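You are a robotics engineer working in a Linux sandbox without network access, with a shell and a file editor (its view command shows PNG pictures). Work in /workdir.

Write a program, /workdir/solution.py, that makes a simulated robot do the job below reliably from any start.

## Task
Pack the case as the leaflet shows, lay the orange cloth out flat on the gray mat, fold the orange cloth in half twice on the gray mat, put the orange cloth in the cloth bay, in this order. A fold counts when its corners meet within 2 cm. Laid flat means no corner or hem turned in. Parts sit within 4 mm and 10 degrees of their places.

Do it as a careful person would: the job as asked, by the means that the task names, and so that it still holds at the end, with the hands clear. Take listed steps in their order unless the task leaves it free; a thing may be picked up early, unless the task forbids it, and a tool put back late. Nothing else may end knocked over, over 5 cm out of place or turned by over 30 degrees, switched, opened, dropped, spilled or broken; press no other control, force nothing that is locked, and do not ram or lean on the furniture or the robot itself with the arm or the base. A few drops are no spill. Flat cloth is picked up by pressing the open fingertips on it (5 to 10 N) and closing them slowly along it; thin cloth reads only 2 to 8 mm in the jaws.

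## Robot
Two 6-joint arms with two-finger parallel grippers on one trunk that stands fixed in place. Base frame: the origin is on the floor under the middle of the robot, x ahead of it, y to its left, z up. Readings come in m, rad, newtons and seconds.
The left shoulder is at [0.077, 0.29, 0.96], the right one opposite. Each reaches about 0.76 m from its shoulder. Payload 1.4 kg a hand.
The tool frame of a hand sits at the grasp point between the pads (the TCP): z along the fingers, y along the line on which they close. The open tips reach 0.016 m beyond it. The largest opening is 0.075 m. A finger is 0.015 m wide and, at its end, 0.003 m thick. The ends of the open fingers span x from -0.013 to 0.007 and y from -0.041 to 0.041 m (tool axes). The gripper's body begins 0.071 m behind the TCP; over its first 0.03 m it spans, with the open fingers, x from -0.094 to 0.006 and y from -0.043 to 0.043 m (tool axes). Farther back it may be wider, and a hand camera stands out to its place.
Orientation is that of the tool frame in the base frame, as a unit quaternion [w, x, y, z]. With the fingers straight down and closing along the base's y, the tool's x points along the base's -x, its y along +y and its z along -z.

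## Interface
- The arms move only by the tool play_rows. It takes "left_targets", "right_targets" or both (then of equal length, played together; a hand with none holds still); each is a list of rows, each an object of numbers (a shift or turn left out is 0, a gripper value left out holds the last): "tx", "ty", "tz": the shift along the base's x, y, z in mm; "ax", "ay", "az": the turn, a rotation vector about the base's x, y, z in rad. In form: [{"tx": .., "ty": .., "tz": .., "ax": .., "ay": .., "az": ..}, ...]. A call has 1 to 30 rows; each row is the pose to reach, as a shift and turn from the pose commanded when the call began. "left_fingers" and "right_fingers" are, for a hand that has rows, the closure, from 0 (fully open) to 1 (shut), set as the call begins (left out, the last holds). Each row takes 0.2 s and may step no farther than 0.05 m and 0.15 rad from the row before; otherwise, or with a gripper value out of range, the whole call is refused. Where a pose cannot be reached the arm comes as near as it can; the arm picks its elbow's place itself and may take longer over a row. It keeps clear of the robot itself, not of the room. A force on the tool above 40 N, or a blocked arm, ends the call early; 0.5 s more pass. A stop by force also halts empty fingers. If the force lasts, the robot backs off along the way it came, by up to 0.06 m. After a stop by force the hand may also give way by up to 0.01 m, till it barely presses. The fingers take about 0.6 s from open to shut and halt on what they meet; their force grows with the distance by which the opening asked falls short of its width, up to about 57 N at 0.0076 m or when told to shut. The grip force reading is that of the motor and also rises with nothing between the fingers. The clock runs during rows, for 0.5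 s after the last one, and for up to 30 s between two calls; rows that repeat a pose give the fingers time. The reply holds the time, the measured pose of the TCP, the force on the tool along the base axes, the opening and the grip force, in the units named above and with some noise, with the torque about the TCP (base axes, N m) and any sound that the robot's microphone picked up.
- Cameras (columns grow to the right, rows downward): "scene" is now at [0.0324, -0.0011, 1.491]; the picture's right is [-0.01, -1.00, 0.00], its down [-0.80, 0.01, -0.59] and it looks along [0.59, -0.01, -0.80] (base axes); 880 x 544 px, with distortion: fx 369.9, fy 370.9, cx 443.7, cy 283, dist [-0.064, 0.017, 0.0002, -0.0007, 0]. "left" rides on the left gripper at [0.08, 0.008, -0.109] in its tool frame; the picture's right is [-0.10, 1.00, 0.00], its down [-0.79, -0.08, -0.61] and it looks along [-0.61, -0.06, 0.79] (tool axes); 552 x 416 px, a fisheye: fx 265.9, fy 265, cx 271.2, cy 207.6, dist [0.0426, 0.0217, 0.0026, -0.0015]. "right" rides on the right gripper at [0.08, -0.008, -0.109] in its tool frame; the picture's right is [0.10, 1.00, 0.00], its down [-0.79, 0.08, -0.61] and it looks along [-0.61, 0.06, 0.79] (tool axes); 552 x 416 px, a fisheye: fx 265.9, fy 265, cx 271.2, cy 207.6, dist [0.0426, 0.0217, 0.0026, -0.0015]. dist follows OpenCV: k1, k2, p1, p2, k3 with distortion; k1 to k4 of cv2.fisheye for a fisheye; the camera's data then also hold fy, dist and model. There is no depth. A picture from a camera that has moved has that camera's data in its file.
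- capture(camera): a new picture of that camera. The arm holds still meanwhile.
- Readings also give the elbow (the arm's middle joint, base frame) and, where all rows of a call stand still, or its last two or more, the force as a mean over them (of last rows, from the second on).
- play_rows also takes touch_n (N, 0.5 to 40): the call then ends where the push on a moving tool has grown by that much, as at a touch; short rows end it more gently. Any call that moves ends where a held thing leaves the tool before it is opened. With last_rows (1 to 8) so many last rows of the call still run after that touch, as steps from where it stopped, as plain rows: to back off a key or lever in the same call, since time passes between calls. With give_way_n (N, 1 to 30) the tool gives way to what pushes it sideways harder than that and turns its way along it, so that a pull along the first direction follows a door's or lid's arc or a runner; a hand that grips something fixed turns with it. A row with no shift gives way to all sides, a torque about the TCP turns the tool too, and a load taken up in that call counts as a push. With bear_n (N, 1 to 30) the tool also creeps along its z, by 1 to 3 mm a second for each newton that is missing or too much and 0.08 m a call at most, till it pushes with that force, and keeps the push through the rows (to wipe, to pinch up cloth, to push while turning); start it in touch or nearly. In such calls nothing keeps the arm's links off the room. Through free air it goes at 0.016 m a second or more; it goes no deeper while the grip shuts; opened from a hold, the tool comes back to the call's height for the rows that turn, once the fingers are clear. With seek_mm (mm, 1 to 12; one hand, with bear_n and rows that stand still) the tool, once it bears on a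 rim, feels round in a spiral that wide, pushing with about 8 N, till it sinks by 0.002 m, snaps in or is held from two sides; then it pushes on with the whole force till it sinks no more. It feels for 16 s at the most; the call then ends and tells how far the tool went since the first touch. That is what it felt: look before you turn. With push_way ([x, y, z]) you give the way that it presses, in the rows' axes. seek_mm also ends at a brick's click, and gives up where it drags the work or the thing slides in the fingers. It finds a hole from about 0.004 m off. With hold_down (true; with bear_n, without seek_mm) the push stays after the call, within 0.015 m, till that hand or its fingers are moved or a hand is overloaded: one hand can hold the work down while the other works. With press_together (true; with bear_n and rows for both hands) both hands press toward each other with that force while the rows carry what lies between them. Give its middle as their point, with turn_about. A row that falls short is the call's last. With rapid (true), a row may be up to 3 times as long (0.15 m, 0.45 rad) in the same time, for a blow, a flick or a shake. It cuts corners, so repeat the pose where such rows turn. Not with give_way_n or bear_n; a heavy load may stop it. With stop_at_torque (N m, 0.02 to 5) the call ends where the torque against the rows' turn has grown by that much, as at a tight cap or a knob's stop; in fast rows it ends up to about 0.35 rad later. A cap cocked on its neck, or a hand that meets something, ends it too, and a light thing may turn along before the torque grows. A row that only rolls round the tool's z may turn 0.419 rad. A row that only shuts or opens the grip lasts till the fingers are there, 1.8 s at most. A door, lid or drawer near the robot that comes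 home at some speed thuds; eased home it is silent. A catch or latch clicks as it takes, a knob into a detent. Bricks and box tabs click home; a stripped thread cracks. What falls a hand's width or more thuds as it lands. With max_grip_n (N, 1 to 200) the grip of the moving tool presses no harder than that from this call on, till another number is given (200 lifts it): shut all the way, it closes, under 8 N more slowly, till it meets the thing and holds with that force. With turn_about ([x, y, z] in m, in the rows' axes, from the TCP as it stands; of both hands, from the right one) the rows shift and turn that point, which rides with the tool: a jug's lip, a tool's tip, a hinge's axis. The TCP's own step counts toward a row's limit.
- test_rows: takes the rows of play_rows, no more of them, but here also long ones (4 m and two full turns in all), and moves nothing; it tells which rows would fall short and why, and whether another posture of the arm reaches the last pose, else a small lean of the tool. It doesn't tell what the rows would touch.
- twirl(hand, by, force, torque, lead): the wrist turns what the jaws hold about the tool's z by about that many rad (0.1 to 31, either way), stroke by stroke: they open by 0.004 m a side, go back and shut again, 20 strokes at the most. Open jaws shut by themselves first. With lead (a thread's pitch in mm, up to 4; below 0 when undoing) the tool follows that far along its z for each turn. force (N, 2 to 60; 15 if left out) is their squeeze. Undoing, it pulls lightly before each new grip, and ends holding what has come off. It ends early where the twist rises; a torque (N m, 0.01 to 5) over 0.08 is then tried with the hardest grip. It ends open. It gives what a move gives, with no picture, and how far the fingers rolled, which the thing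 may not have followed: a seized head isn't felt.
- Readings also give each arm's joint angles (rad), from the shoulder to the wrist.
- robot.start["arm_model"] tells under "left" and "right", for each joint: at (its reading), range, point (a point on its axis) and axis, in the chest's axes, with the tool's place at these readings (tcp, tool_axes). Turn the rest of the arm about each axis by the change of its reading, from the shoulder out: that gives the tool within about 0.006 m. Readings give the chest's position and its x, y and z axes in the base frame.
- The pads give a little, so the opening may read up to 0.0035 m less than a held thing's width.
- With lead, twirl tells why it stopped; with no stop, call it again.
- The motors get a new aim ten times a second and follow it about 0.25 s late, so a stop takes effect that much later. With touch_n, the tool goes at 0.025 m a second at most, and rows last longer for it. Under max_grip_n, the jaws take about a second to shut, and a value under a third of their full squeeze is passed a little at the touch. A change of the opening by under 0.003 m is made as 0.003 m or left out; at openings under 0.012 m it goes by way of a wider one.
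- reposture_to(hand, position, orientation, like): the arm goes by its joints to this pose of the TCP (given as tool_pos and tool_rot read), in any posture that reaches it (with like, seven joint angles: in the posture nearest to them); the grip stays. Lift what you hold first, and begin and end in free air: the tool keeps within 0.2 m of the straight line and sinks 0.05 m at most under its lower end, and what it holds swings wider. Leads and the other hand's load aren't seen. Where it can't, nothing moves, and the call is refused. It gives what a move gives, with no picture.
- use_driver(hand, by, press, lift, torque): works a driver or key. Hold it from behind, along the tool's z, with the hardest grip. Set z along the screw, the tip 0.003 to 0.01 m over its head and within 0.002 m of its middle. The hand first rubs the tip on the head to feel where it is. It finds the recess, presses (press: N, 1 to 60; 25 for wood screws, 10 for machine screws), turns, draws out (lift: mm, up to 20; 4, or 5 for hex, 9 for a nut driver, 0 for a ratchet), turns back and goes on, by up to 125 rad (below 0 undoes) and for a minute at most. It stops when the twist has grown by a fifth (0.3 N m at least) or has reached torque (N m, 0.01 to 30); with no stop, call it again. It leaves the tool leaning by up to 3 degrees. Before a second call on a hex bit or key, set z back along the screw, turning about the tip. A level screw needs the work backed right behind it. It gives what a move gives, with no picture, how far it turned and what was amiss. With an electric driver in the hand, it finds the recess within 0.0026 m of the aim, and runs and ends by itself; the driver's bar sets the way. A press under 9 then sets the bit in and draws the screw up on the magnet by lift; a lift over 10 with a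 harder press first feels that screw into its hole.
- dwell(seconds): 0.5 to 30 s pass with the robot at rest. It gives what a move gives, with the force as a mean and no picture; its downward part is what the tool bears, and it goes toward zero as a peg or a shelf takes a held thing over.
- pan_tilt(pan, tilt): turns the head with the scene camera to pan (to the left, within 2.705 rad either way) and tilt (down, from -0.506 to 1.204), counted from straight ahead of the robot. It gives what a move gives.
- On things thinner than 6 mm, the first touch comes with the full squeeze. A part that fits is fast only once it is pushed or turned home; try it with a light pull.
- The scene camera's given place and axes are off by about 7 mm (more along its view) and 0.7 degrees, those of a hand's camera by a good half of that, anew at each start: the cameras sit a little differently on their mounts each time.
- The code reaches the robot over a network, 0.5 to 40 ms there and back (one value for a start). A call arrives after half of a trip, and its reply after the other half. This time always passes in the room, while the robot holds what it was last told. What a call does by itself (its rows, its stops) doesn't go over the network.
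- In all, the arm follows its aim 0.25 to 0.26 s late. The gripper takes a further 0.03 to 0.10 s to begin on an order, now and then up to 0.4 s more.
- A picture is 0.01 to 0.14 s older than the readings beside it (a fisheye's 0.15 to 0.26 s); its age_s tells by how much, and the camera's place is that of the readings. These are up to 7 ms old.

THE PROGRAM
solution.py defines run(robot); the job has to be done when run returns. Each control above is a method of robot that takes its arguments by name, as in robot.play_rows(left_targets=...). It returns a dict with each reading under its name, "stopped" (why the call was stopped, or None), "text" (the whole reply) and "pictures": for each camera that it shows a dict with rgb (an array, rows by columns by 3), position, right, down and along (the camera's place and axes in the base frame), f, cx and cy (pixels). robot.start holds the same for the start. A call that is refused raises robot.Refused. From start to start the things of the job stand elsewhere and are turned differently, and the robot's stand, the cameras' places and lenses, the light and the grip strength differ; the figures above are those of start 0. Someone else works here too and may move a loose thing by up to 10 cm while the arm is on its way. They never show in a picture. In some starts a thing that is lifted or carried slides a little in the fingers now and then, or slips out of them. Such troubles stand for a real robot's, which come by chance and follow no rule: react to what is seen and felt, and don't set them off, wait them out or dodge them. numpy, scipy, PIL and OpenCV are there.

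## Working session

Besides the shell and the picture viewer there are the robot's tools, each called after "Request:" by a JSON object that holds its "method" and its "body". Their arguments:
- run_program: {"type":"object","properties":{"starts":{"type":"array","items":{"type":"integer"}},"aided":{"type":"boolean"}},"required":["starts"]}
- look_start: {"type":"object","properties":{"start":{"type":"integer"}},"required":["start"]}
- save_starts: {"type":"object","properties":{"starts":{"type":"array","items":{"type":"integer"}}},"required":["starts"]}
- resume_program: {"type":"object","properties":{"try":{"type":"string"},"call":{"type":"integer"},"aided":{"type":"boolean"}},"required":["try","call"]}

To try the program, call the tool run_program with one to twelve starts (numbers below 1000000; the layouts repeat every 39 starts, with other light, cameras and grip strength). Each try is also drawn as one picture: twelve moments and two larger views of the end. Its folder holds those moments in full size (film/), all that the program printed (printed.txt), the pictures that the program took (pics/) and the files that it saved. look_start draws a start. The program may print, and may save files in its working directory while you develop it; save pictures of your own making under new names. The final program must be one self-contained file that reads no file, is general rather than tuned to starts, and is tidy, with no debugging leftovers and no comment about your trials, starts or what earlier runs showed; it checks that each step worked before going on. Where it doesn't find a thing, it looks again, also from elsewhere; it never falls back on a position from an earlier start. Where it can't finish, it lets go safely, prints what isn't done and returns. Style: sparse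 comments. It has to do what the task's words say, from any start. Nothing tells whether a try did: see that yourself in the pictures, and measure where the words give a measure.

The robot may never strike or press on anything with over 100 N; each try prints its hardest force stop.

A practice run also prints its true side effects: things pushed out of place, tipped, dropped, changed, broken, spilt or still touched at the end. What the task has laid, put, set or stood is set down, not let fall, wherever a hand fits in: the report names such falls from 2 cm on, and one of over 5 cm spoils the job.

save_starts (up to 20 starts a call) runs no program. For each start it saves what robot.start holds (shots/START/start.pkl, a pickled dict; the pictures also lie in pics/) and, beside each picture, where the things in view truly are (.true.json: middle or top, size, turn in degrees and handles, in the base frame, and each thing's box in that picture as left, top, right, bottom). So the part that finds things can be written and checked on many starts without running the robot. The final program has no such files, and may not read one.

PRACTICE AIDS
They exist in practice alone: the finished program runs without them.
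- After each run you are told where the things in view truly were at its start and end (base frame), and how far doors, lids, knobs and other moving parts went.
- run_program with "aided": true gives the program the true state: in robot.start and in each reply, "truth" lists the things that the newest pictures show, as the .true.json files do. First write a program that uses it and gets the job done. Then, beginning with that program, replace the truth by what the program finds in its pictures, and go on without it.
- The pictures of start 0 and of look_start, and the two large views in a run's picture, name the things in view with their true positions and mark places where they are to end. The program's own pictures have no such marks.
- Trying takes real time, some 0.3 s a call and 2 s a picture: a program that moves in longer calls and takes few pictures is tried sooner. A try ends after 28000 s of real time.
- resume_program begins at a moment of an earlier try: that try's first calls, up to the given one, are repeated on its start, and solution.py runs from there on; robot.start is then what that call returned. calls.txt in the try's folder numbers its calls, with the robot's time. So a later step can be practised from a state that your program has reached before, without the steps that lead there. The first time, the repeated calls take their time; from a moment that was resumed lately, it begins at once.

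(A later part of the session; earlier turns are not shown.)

Request:
{"method": "run_program", "body": {"starts": [88,89,90,91,92,93,94,95,96,97]}}

```text
start 88: the program ran to its end; ended at 1616 s after 911 calls; force stops 0; side effects: none; picture: runs/063_start88/film.png
truly, at the start (base frame, m): splicing block middle [0.281, -0.46, 0.764], turned 0.0 degrees; leader roll middle [0.431, -0.379, 0.757], turned 7.0 degrees; leader roll middle [0.346, -0.383, 0.757], turned -125.0 degrees; splicing roll middle [0.528, -0.412, 0.757], turned 89.0 degrees; head brush middle [0.487, -0.362, 0.784], turned 162.0 degrees; oil bottle middle [0.314, -0.545, 0.777], turned 132.0 degrees; head cleaner bottle middle [0.486, -0.548, 0.778], turned 30.0 degrees; swab tube middle [0.389, -0.555, 0.779], turned -140.0 degrees; orange cloth middle [0.354, 0.154, 0.755], its own corners [[0.346, 0.254, 0.741], [0.366, 0.173, 0.741], [0.411, 0.068, 0.741], [0.278, 0.156, 0.741]], 27% lying open; gray mat top [0.395, 0.09, 0.74], turned -90.0 degrees; cloth bay top [0.458, -0.232, 0.753], turned -90.0 degrees; case board middle [0.395, -0.31, 0.744], turned -90.0 degrees; tape care case middle [0.395, -0.232, 0.774], turned -90.0 degrees
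truly, at the end (base frame, m): splicing block middle [0.276, -0.291, 0.768], turned 90.0 degrees; leader roll middle [0.277, -0.164, 0.779], turned 173.0 degrees; leader roll middle [0.276, -0.164, 0.795], turned -63.0 degrees; splicing roll middle [0.275, -0.224, 0.779], turned 179.0 degrees; head brush middle [0.338, -0.307, 0.788], turned 163.0 degrees; oil bottle middle [0.338, -0.214, 0.79], turned 163.0 degrees; head cleaner bottle middle [0.338, -0.163, 0.791], turned 106.0 degrees; swab tube middle [0.34, -0.263, 0.792], turned -5.0 degrees; orange cloth middle [0.455, -0.226, 0.757], its own corners [[0.394, -0.158, 0.757], [0.4, -0.155, 0.763], [0.392, -0.171, 0.771], [0.392, -0.16, 0.757]], 25% lying open; gray mat top [0.395, 0.09, 0.74], turned -90.0 degrees; cloth bay top [0.458, -0.232, 0.753], turned -90.0 degrees; case board middle [0.395, -0.31, 0.744], turned -90.0 degrees
The fold is not true; starting over.
Trying again: the cloth was not pinched
The case is packed and the cloth lies folded in its bay.

start 89: the program ran to its end; ended at 457 s after 551 calls; force stops 0; side effects: none; picture: runs/063_start89/film.png
truly, at the start (base frame, m): splicing block middle [0.434, -0.67, 0.755], turned 62.0 degrees; leader roll middle [0.207, -0.484, 0.757], turned 75.0 degrees; leader roll middle [0.252, -0.601, 0.756], turned 1.0 degrees; splicing roll middle [0.301, -0.478, 0.757], turned 39.0 degrees; head brush middle [0.297, -0.68, 0.775], turned 38.0 degrees; oil bottle middle [0.369, -0.494, 0.786], turned 21.0 degrees; head cleaner bottle middle [0.481, -0.498, 0.787], turned -90.0 degrees; swab tube middle [0.492, -0.585, 0.788], turned 2.0 degrees; orange cloth middle [0.332, 0.11, 0.757], its own corners [[0.339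, 0.215, 0.741], [0.339, 0.137, 0.74], [0.395, -0.011, 0.741], [0.249, 0.132, 0.741]], 31% lying open; gray mat top [0.345, -0.01, 0.74], turned -90.0 degrees; cloth bay top [0.408, -0.332, 0.753], turned -90.0 degrees; case board middle [0.345, -0.41, 0.744], turned -90.0 degrees; tape care case middle [0.345, -0.332, 0.774], turned -90.0 degrees; case leaflet middle [0.664, -0.058, 0.873], turned -84.0 degrees
truly, at the end (base frame, m): splicing block middle [0.237, -0.477, 0.764], turned 0.0 degrees; leader roll middle [0.226, -0.265, 0.779], turned 83.0 degrees; leader roll middle [0.297, -0.545, 0.757], turned -175.0 degrees; splicing roll middle [0.226, -0.325, 0.779], turned 128.0 degrees; head brush middle [0.297, -0.68, 0.775], turned 38.0 degrees; oil bottle middle [0.369, -0.494, 0.786], turned 21.0 degrees; head cleaner bottle middle [0.481, -0.498, 0.787], turned -90.0 degrees; swab tube middle [0.492, -0.585, 0.788], turned 2.0 degrees; orange cloth middle [0.332, 0.11, 0.757], its own corners [[0.339, 0.215, 0.741], [0.339, 0.137, 0.74], [0.395, -0.011, 0.741], [0.249, 0.132, 0.741]], 31% lying open; gray mat top [0.345, -0.01, 0.74], turned -90.0 degrees; cloth bay top [0.408, -0.332, 0.753], turned -90.0 degrees; case board middle [0.345, -0.41, 0.744], turned -90.0 degrees; tape care case middle [0.345, -0.332, 0.774], turned -90.0 degrees; blue t-shirt middle [0.635, -0.596, 0.775], its own corners (two of the hem, then the upper outer ends) [[0.63, -0.677, 0.742], [0.612, -0.601, 0.741], [0.733, -0.58, 0.741], [0.562, -0.657, 0.743]], the middle of its top edge [0.688, -0.504, 0.742], 17% lying open
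Stopped: the splicing block is not packed. Not done: the splicing block, the oil bottle, the head brush, the green leader roll, the swab tube, the cleaner bottle, the cloth.

start 90: the program ran to its end; ended at 647 s after 396 calls; force stops 1, the hardest at 40 N; side effects: none; picture: runs/063_start90/film.png
truly, at the start (base frame, m): splicing block middle [0.504, -0.57, 0.755], turned -23.0 degrees; leader roll middle [0.275, -0.577, 0.748], turned 87.0 degrees; leader roll middle [0.277, -0.382, 0.757], turned -90.0 degrees; splicing roll middle [0.275, -0.452, 0.757], turned 13.0 degrees; head brush middle [0.405, -0.396, 0.784], turned -63.0 degrees; oil bottle middle [0.543, -0.462, 0.786], turned 142.0 degrees; head cleaner bottle middle [0.341, -0.408, 0.787], turned 49.0 degrees; swab tube middle [0.427, -0.571, 0.779], turned -154.0 degrees; orange cloth middle [0.366, 0.144, 0.755], its own corners [[0.359, 0.244, 0.741], [0.369, 0.162, 0.74], [0.434, 0.044, 0.741], [0.264, 0.13, 0.74]], 30% lying open; gray mat top [0.395, 0.09, 0.74], turned -90.0 degrees; cloth bay top [0.458, -0.232, 0.753], turned -90.0 degrees; case board middle [0.395, -0.31, 0.744], turned -90.0 degrees; tape care case middle [0.395, -0.232, 0.774], turned -90.0 degrees
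truly, at the end (base frame, m): splicing block middle [0.277, -0.291, 0.768], turned 90.0 degrees; leader roll middle [0.276, -0.165, 0.779], turned -165.0 degrees; leader roll middle [0.276, -0.165, 0.795], turned -46.0 degrees; splicing roll middle [0.276, -0.225, 0.779], turned 102.0 degrees; head brush middle [0.338, -0.307, 0.788], turned -49.0 degrees; oil bottle middle [0.338, -0.214, 0.79], turned 171.0 degrees; head cleaner bottle middle [0.338, -0.163, 0.791], turned 119.0 degrees; swab tube middle [0.338, -0.263, 0.792], turned -35.0 degrees; orange cloth middle [0.457, -0.22, 0.756], its own corners [[0.396, -0.152, 0.754], [0.395, -0.164, 0.76], [0.394, -0.15, 0.76], [0.398, -0.152, 0.756]], 26% lying open; gray mat top [0.395, 0.09, 0.74], turned -90.0 degrees; cloth bay top [0.458, -0.232, 0.753], turned -90.0 degrees
The case is packed and the cloth lies folded in its bay.

start 91: the program ran to its end; ended at 611 s after 379 calls; force stops 1, the hardest at 40 N; side effects: none; picture: runs/063_start91/film.png
truly, at the start (base frame, m): splicing block middle [0.442, -0.532, 0.764], turned -129.0 degrees; leader roll middle [0.248, -0.596, 0.748], turned 151.0 degrees; leader roll middle [0.277, -0.432, 0.757], turned -90.0 degrees; splicing roll middle [0.369, -0.494, 0.757], turned 75.0 degrees; head brush middle [0.418, -0.608, 0.775], turned 169.0 degrees; oil bottle middle [0.427, -0.45, 0.786], turned -118.0 degrees; head cleaner bottle middle [0.507, -0.458, 0.787], turned -138.0 degrees; swab tube middle [0.528, -0.543, 0.788], turned -147.0 degrees; orange cloth middle [0.39, 0.133, 0.754], its own corners [[0.371, 0.233, 0.741], [0.394, 0.156, 0.741], [0.455, 0.025, 0.741], [0.306, 0.094, 0.741]], 26% lying open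; gray mat top [0.395, 0.04, 0.74], turned -90.0 degrees; cloth bay top [0.458, -0.282, 0.753], turned -90.0 degrees; case board middle [0.395, -0.36, 0.744], turned -90.0 degrees; tape care case middle [0.395, -0.282, 0.774], turned -90.0 degrees
truly, at the end (base frame, m): splicing block middle [0.275, -0.339, 0.768], turned 90.0 degrees; leader roll middle [0.276, -0.214, 0.779], turned -89.0 degrees; leader roll middle [0.277, -0.214, 0.795], turned -15.0 degrees; splicing roll middle [0.276, -0.275, 0.779], turned 122.0 degrees; head brush middle [0.338, -0.358, 0.788], turned -161.0 degrees; oil bottle middle [0.338, -0.263, 0.79], turned -88.0 degrees; head cleaner bottle middle [0.338, -0.213, 0.791], turned -78.0 degrees; swab tube middle [0.338, -0.313, 0.792], turned 168.0 degrees; orange cloth middle [0.455, -0.271, 0.757], its own corners [[0.396, -0.203, 0.754], [0.396, -0.211, 0.759], [0.392, -0.2, 0.76], [0.4, -0.202, 0.757]], 26% lying open; gray mat top [0.395, 0.04, 0.74], turned -90.0 degrees; cloth bay top [0.459, -0.282, 0.753], turned -90.0 degrees; case board middle [0.395, -0.36, 0.744], turned -90.0 degrees; tape care case middle [0.395, -0.282, 0.774], turned -90.0 degrees
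The case is packed and the cloth lies folded in its bay.

start 92: the program ran to its end; ended at 844 s after 507 calls; force stops 0; side effects: none; picture: runs/063_start92/film.png
truly, at the start (base frame, m): splicing block middle [0.511, -0.567, 0.755], turned -23.0 degrees; leader roll middle [0.322, -0.386, 0.757], turned -176.0 degrees; leader roll middle [0.249, -0.382, 0.757], turned -94.0 degrees; splicing roll middle [0.512, -0.372, 0.757], turned 104.0 degrees; head brush middle [0.424, -0.572, 0.775], turned -146.0 degrees; oil bottle middle [0.441, -0.395, 0.786], turned 39.0 degrees; head cleaner bottle middle [0.339, -0.573, 0.778], turned -35.0 degrees; swab tube middle [0.379, -0.535, 0.755], turned 23.0 degrees; orange cloth middle [0.332, 0.104, 0.757], its own corners [[0.341, 0.222, 0.743], [0.343, 0.125, 0.741], [0.399, 0.035, 0.741], [0.235, 0.097, 0.74]], 28% lying open; gray mat top [0.395, 0.09, 0.74], turned -90.0 degrees; cloth bay top [0.458, -0.232, 0.753], turned -90.0 degrees; case board middle [0.395, -0.31, 0.744], turned -90.0 degrees; tape care case middle [0.395, -0.232, 0.774], turned -90.0 degrees
truly, at the end (base frame, m): splicing block middle [0.276, -0.289, 0.768], turned 90.0 degrees; leader roll middle [0.275, -0.164, 0.779], turned -102.0 degrees; leader roll middle [0.276, -0.165, 0.795], turned -19.0 degrees; splicing roll middle [0.276, -0.225, 0.779], turned -151.0 degrees; head brush middle [0.339, -0.308, 0.788], turned -116.0 degrees; oil bottle middle [0.338, -0.214, 0.79], turned 69.0 degrees; head cleaner bottle middle [0.338, -0.162, 0.791], turned -19.0 degrees; swab tube middle [0.338, -0.262, 0.792], turned 120.0 degrees; orange cloth middle [0.458, -0.225, 0.756], its own corners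 [[0.394, -0.158, 0.756], [0.398, -0.164, 0.759], [0.399, -0.154, 0.759], [0.399, -0.158, 0.758]], 26% lying open; gray mat top [0.395, 0.09, 0.74], turned -90.0 degrees; cloth bay top [0.459, -0.232, 0.753], turned -90.0 degrees; case board middle [0.395, -0.31, 0.744], turned -90.0 degrees
Trying again: a part was moved
Trying again: no grasp of the swab tube is in reach
The case is packed and the cloth lies folded in its bay.

start 93: the program ran to its end; ended at 646 s after 393 calls; force stops 0; side effects: none; picture: runs/063_start93/film.png
truly, at the start (base frame, m): splicing block middle [0.488, -0.519, 0.755], turned -82.0 degrees; leader roll middle [0.292, -0.405, 0.757], turned -110.0 degrees; leader roll middle [0.277, -0.332, 0.757], turned -90.0 degrees; splicing roll middle [0.382, -0.423, 0.757], turned 76.0 degrees; head brush middle [0.442, -0.478, 0.775], turned 1.0 degrees; oil bottle middle [0.482, -0.41, 0.786], turned 18.0 degrees; head cleaner bottle middle [0.394, -0.328, 0.787], turned 145.0 degrees; swab tube middle [0.534, -0.385, 0.788], turned 112.0 degrees; orange cloth middle [0.442, 0.168, 0.754], its own corners [[0.425, 0.264, 0.741], [0.451, 0.187, 0.74], [0.512, 0.07, 0.741], [0.343, 0.125, 0.741]], 29% lying open; gray mat top [0.395, 0.14, 0.74], turned -90.0 degrees; cloth bay top [0.458, -0.182, 0.753], turned -90.0 degrees; case board middle [0.395, -0.26, 0.744], turned -90.0 degrees; tape care case middle [0.395, -0.182, 0.774], turned -90.0 degrees; case leaflet middle [0.716, 0.026, 0.873], turned -83.0 degrees
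truly, at the end (base frame, m): splicing block middle [0.276, -0.241, 0.768], turned 90.0 degrees; leader roll middle [0.275, -0.114, 0.779], turned -19.0 degrees; leader roll middle [0.276, -0.115, 0.795], turned -16.0 degrees; splicing roll middle [0.276, -0.174, 0.779], turned -167.0 degrees; head brush middle [0.339, -0.258, 0.788], turned 42.0 degrees; oil bottle middle [0.338, -0.165, 0.79], turned 19.0 degrees; head cleaner bottle middle [0.338, -0.112, 0.791], turned -160.0 degrees; swab tube middle [0.338, -0.214, 0.792], turned -159.0 degrees; orange cloth middle [0.455, -0.172, 0.756], its own corners [[0.399, -0.103, 0.755], [0.399, -0.107, 0.76], [0.398, -0.094, 0.759], [0.402, -0.102, 0.756]], 25% lying open; gray mat top [0.395, 0.14, 0.74], turned -90.0 degrees; cloth bay top [0.459, -0.182, 0.753], turned -90.0 degrees
The case is packed and the cloth lies folded in its bay.

start 94: the program ran to its end; ended at 693 s after 401 calls; force stops 0; side effects: none; picture: runs/063_start94/film.png
truly, at the start (base frame, m): splicing block middle [0.354, -0.624, 0.755], turned -175.0 degrees; leader roll middle [0.249, -0.43, 0.757], turned -28.0 degrees; leader roll middle [0.241, -0.622, 0.748], turned -51.0 degrees; splicing roll middle [0.438, -0.456, 0.757], turned -17.0 degrees; head brush middle [0.339, -0.488, 0.784], turned -178.0 degrees; oil bottle middle [0.492, -0.501, 0.786], turned 15.0 degrees; head cleaner bottle middle [0.202, -0.531, 0.787], turned 65.0 degrees; swab tube middle [0.332, -0.424, 0.788], turned 91.0 degrees; orange cloth middle [0.33, 0.064, 0.756], its own corners [[0.32, 0.173, 0.741], [0.332, 0.086, 0.741], [0.395, -0.019, 0.741], [0.25, 0.055, 0.741]], 27% lying open; gray mat top [0.345,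 0.04, 0.74], turned -90.0 degrees; cloth bay top [0.408, -0.282, 0.753], turned -90.0 degrees; case board middle [0.345, -0.36, 0.744], turned -90.0 degrees; tape care case middle [0.345, -0.282, 0.774], turned -90.0 degrees; case leaflet middle [0.673, -0.116, 0.873], turned -101.0 degrees
truly, at the end (base frame, m): splicing block middle [0.226, -0.34, 0.768], turned 89.0 degrees; leader roll middle [0.227, -0.215, 0.779], turned 127.0 degrees; leader roll middle [0.225, -0.214, 0.795], turned 43.0 degrees; splicing roll middle [0.226, -0.275, 0.779], turned -17.0 degrees; head brush middle [0.29, -0.358, 0.788], turned -147.0 degrees; oil bottle middle [0.288, -0.264, 0.79], turned 59.0 degrees; head cleaner bottle middle [0.288, -0.211, 0.791], turned 170.0 degrees; swab tube middle [0.289, -0.314, 0.792], turned -150.0 degrees; orange cloth middle [0.405, -0.283, 0.757], its own corners [[0.338, -0.218, 0.754], [0.341, -0.231, 0.759], [0.338, -0.221, 0.758], [0.34, -0.217, 0.756]], 26% lying open; gray mat top [0.345, 0.04, 0.74], turned -90.0 degrees; cloth bay top [0.408, -0.282, 0.753], turned -90.0 degrees; case board middle [0.345, -0.36, 0.744], turned -90.0 degrees; tape care case middle [0.345, -0.282, 0.774], turned -90.0 degrees
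Trying again: the cloth was not pinched
Trying again: the cloth was not pinched
The case is packed and the cloth lies folded in its bay.

start 95: the program ran to its end; ended at 1399 s after 814 calls; force stops 0; side effects: none; picture: runs/063_start95/film.png
truly, at the start (base frame, m): splicing block middle [0.241, -0.449, 0.764], turned 127.0 degrees; leader roll middle [0.319, -0.551, 0.748], turned 98.0 degrees; leader roll middle [0.5, -0.585, 0.748], turned 32.0 degrees; splicing roll middle [0.369, -0.425, 0.757], turned -111.0 degrees; head brush middle [0.253, -0.362, 0.784], turned 28.0 degrees; oil bottle middle [0.464, -0.425, 0.786], turned 149.0 degrees; head cleaner bottle middle [0.529, -0.484, 0.787], turned -89.0 degrees; swab tube middle [0.386, -0.569, 0.779], turned -44.0 degrees; orange cloth middle [0.378, 0.122, 0.756], its own corners [[0.378, 0.223, 0.741], [0.396, 0.15, 0.741], [0.427, 0.018, 0.741], [0.296, 0.11, 0.741]], 25% lying open; gray mat top [0.395, 0.09, 0.74], turned -90.0 degrees; cloth bay top [0.458, -0.232, 0.753], turned -90.0 degrees; case board middle [0.395, -0.31, 0.744], turned -90.0 degrees; tape care case middle [0.395, -0.232, 0.774], turned -90.0 degrees
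truly, at the end (base frame, m): splicing block middle [0.275, -0.291, 0.768], turned -90.0 degrees; leader roll middle [0.276, -0.165, 0.779], turned 173.0 degrees; leader roll middle [0.277, -0.165, 0.795], turned 161.0 degrees; splicing roll middle [0.277, -0.224, 0.779], turned -54.0 degrees; head brush middle [0.34, -0.309, 0.788], turned 88.0 degrees; oil bottle middle [0.339, -0.213, 0.79], turned -172.0 degrees; head cleaner bottle middle [0.339, -0.163, 0.791], turned -29.0 degrees; swab tube middle [0.339, -0.264, 0.792], turned 80.0 degrees; orange cloth middle [0.459, -0.23, 0.758], its own corners [[0.402, -0.157, 0.754], [0.404, -0.174, 0.763], [0.408, -0.162, 0.768], [0.402, -0.158, 0.755]], 25% lying open; gray mat top [0.395, 0.09, 0.74], turned -90.0 degrees; cloth bay top [0.459, -0.232, 0.753], turned -90.0 degrees; case board middle [0.395, -0.31, 0.744], turned -90.0 degrees
The case is packed and the cloth lies folded in its bay.

start 96: the program ran to its end; ended at 744 s after 450 calls; force stops 0; side effects: none; picture: runs/063_start96/film.png
truly, at the start (base frame, m): splicing block middle [0.246, -0.475, 0.764], turned -25.0 degrees; leader roll middle [0.306, -0.398, 0.757], turned 9.0 degrees; leader roll middle [0.342, -0.572, 0.748], turned -170.0 degrees; splicing roll middle [0.367, -0.46, 0.757], turned -90.0 degrees; head brush middle [0.452, -0.548, 0.775], turned -160.0 degrees; oil bottle middle [0.247, -0.378, 0.786], turned 134.0 degrees; head cleaner bottle middle [0.535, -0.382, 0.787], turned -177.0 degrees; swab tube middle [0.393, -0.368, 0.788], turned -36.0 degrees; orange cloth middle [0.347, 0.144, 0.754], its own corners [[0.343, 0.265, 0.742], [0.369, 0.183, 0.741], [0.433, 0.067, 0.741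], [0.288, 0.12, 0.741]], 25% lying open; gray mat top [0.395, 0.09, 0.74], turned -90.0 degrees; cloth bay top [0.458, -0.232, 0.753], turned -90.0 degrees; case board middle [0.395, -0.31, 0.744], turned -90.0 degrees; tape care case middle [0.395, -0.232, 0.774], turned -90.0 degrees
truly, at the end (base frame, m): splicing block middle [0.277, -0.291, 0.768], turned 90.0 degrees; leader roll middle [0.276, -0.165, 0.779], turned 135.0 degrees; leader roll middle [0.276, -0.165, 0.795], turned -93.0 degrees; splicing roll middle [0.276, -0.225, 0.779], turned -60.0 degrees; head brush middle [0.338, -0.309, 0.788], turned -134.0 degrees; oil bottle middle [0.338, -0.215, 0.79], turned 165.0 degrees; head cleaner bottle middle [0.338, -0.162, 0.791], turned -116.0 degrees; swab tube middle [0.34, -0.264, 0.792], turned 69.0 degrees; orange cloth middle [0.467, -0.232, 0.757], its own corners [[0.408, -0.157, 0.757], [0.412, -0.169, 0.76], [0.425, -0.166, 0.759], [0.41, -0.156, 0.759]], 26% lying open; gray mat top [0.395, 0.09, 0.74], turned -90.0 degrees; cloth bay top [0.458, -0.232, 0.753], turned -90.0 degrees
Trying again: the cloth was not pinched
Trying again: the cloth was not pinched
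The case is packed and the cloth lies folded in its bay.

start 97: the program ran to its end; ended at 829 s after 475 calls; force stops 0; side effects: none; picture: runs/063_start97/film.png
truly, at the start (base frame, m): splicing block middle [0.546, -0.522, 0.755], turned 172.0 degrees; leader roll middle [0.312, -0.448, 0.756], turned 87.0 degrees; leader roll middle [0.297, -0.342, 0.757], turned -153.0 degrees; splicing roll middle [0.529, -0.344, 0.757], turned -16.0 degrees; head brush middle [0.518, -0.414, 0.784], turned 116.0 degrees; oil bottle middle [0.413, -0.331, 0.786], turned -119.0 degrees; head cleaner bottle middle [0.595, -0.348, 0.787], turned 126.0 degrees; swab tube middle [0.435, -0.509, 0.779], turned -155.0 degrees; orange cloth middle [0.396, 0.195, 0.754], its own corners [[0.374, 0.287, 0.741], [0.415, 0.22, 0.741], [0.476, 0.126, 0.741], [0.303, 0.143, 0.741]], 29% lying open; gray mat top [0.445, 0.14, 0.74], turned -90.0 degrees; cloth bay top [0.508, -0.182, 0.753], turned -90.0 degrees; case board middle [0.445, -0.26, 0.744], turned -90.0 degrees; tape care case middle [0.445, -0.182, 0.774], turned -90.0 degrees
truly, at the end (base frame, m): splicing block middle [0.326, -0.241, 0.768], turned -90.0 degrees; leader roll middle [0.327, -0.114, 0.779], turned -150.0 degrees; leader roll middle [0.326, -0.115, 0.795], turned -111.0 degrees; splicing roll middle [0.327, -0.174, 0.779], turned 79.0 degrees; head brush middle [0.389, -0.257, 0.788], turned 147.0 degrees; oil bottle middle [0.389, -0.164, 0.79], turned -84.0 degrees; head cleaner bottle middle [0.389, -0.112, 0.791], turned 96.0 degrees; swab tube middle [0.388, -0.213, 0.792], turned -35.0 degrees; orange cloth middle [0.511, -0.181, 0.757], its own corners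 [[0.446, -0.117, 0.754], [0.453, -0.114, 0.757], [0.448, -0.115, 0.756], [0.45, -0.118, 0.762]], 25% lying open; gray mat top [0.445, 0.14, 0.74], turned -90.0 degrees; cloth bay top [0.509, -0.182, 0.753], turned -90.0 degrees
The case is packed and the cloth lies folded in its bay.
```

```bash
cd /workdir; ls runs | tail -10; ls runs/063_start88 runs/063_start88/* | head -40
```

```text
063_start88
063_start89
063_start90
063_start91
063_start92
063_start93
063_start94
063_start95
063_start96
063_start97
runs/063_start88/calls.txt
runs/063_start88/film.png
runs/063_start88/printed.txt
runs/063_start88/solution.py

runs/063_start88:
calls.txt
film
film.png
pics
printed.txt
solution.py

runs/063_start88/film:
00_0s.png
01_141s.png
02_338s.png
03_589s.png
04_723s.png
05_968s.png
06_1187s.png
07_1327s.png
08_1419s.png
09_1472s.png
10_1514s.png
11_1616s.png

runs/063_start88/pics:
000_left.json
000_left.png
000_right.json
000_right.png
000_scene.json
000_scene.png
005_scene.json
005_scene.png
008_right.json
008_right.png
010_right.json
010_right.png
```

```bash
cd /workdir && cmp solution.py runs/063_start88/solution.py && echo same
```

```text
same
```

View /workdir/runs/063_start89/film.png

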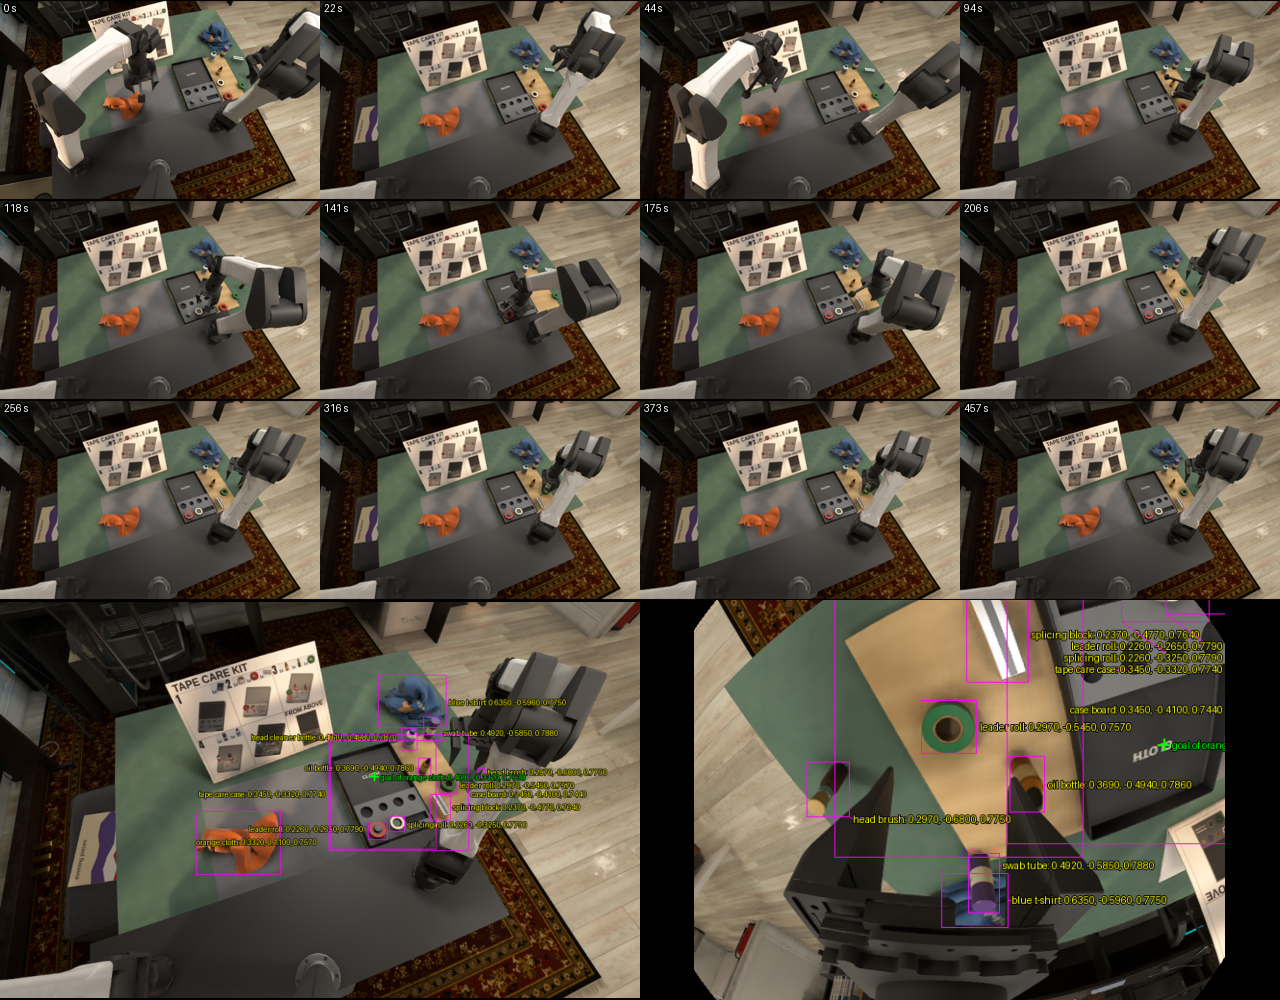

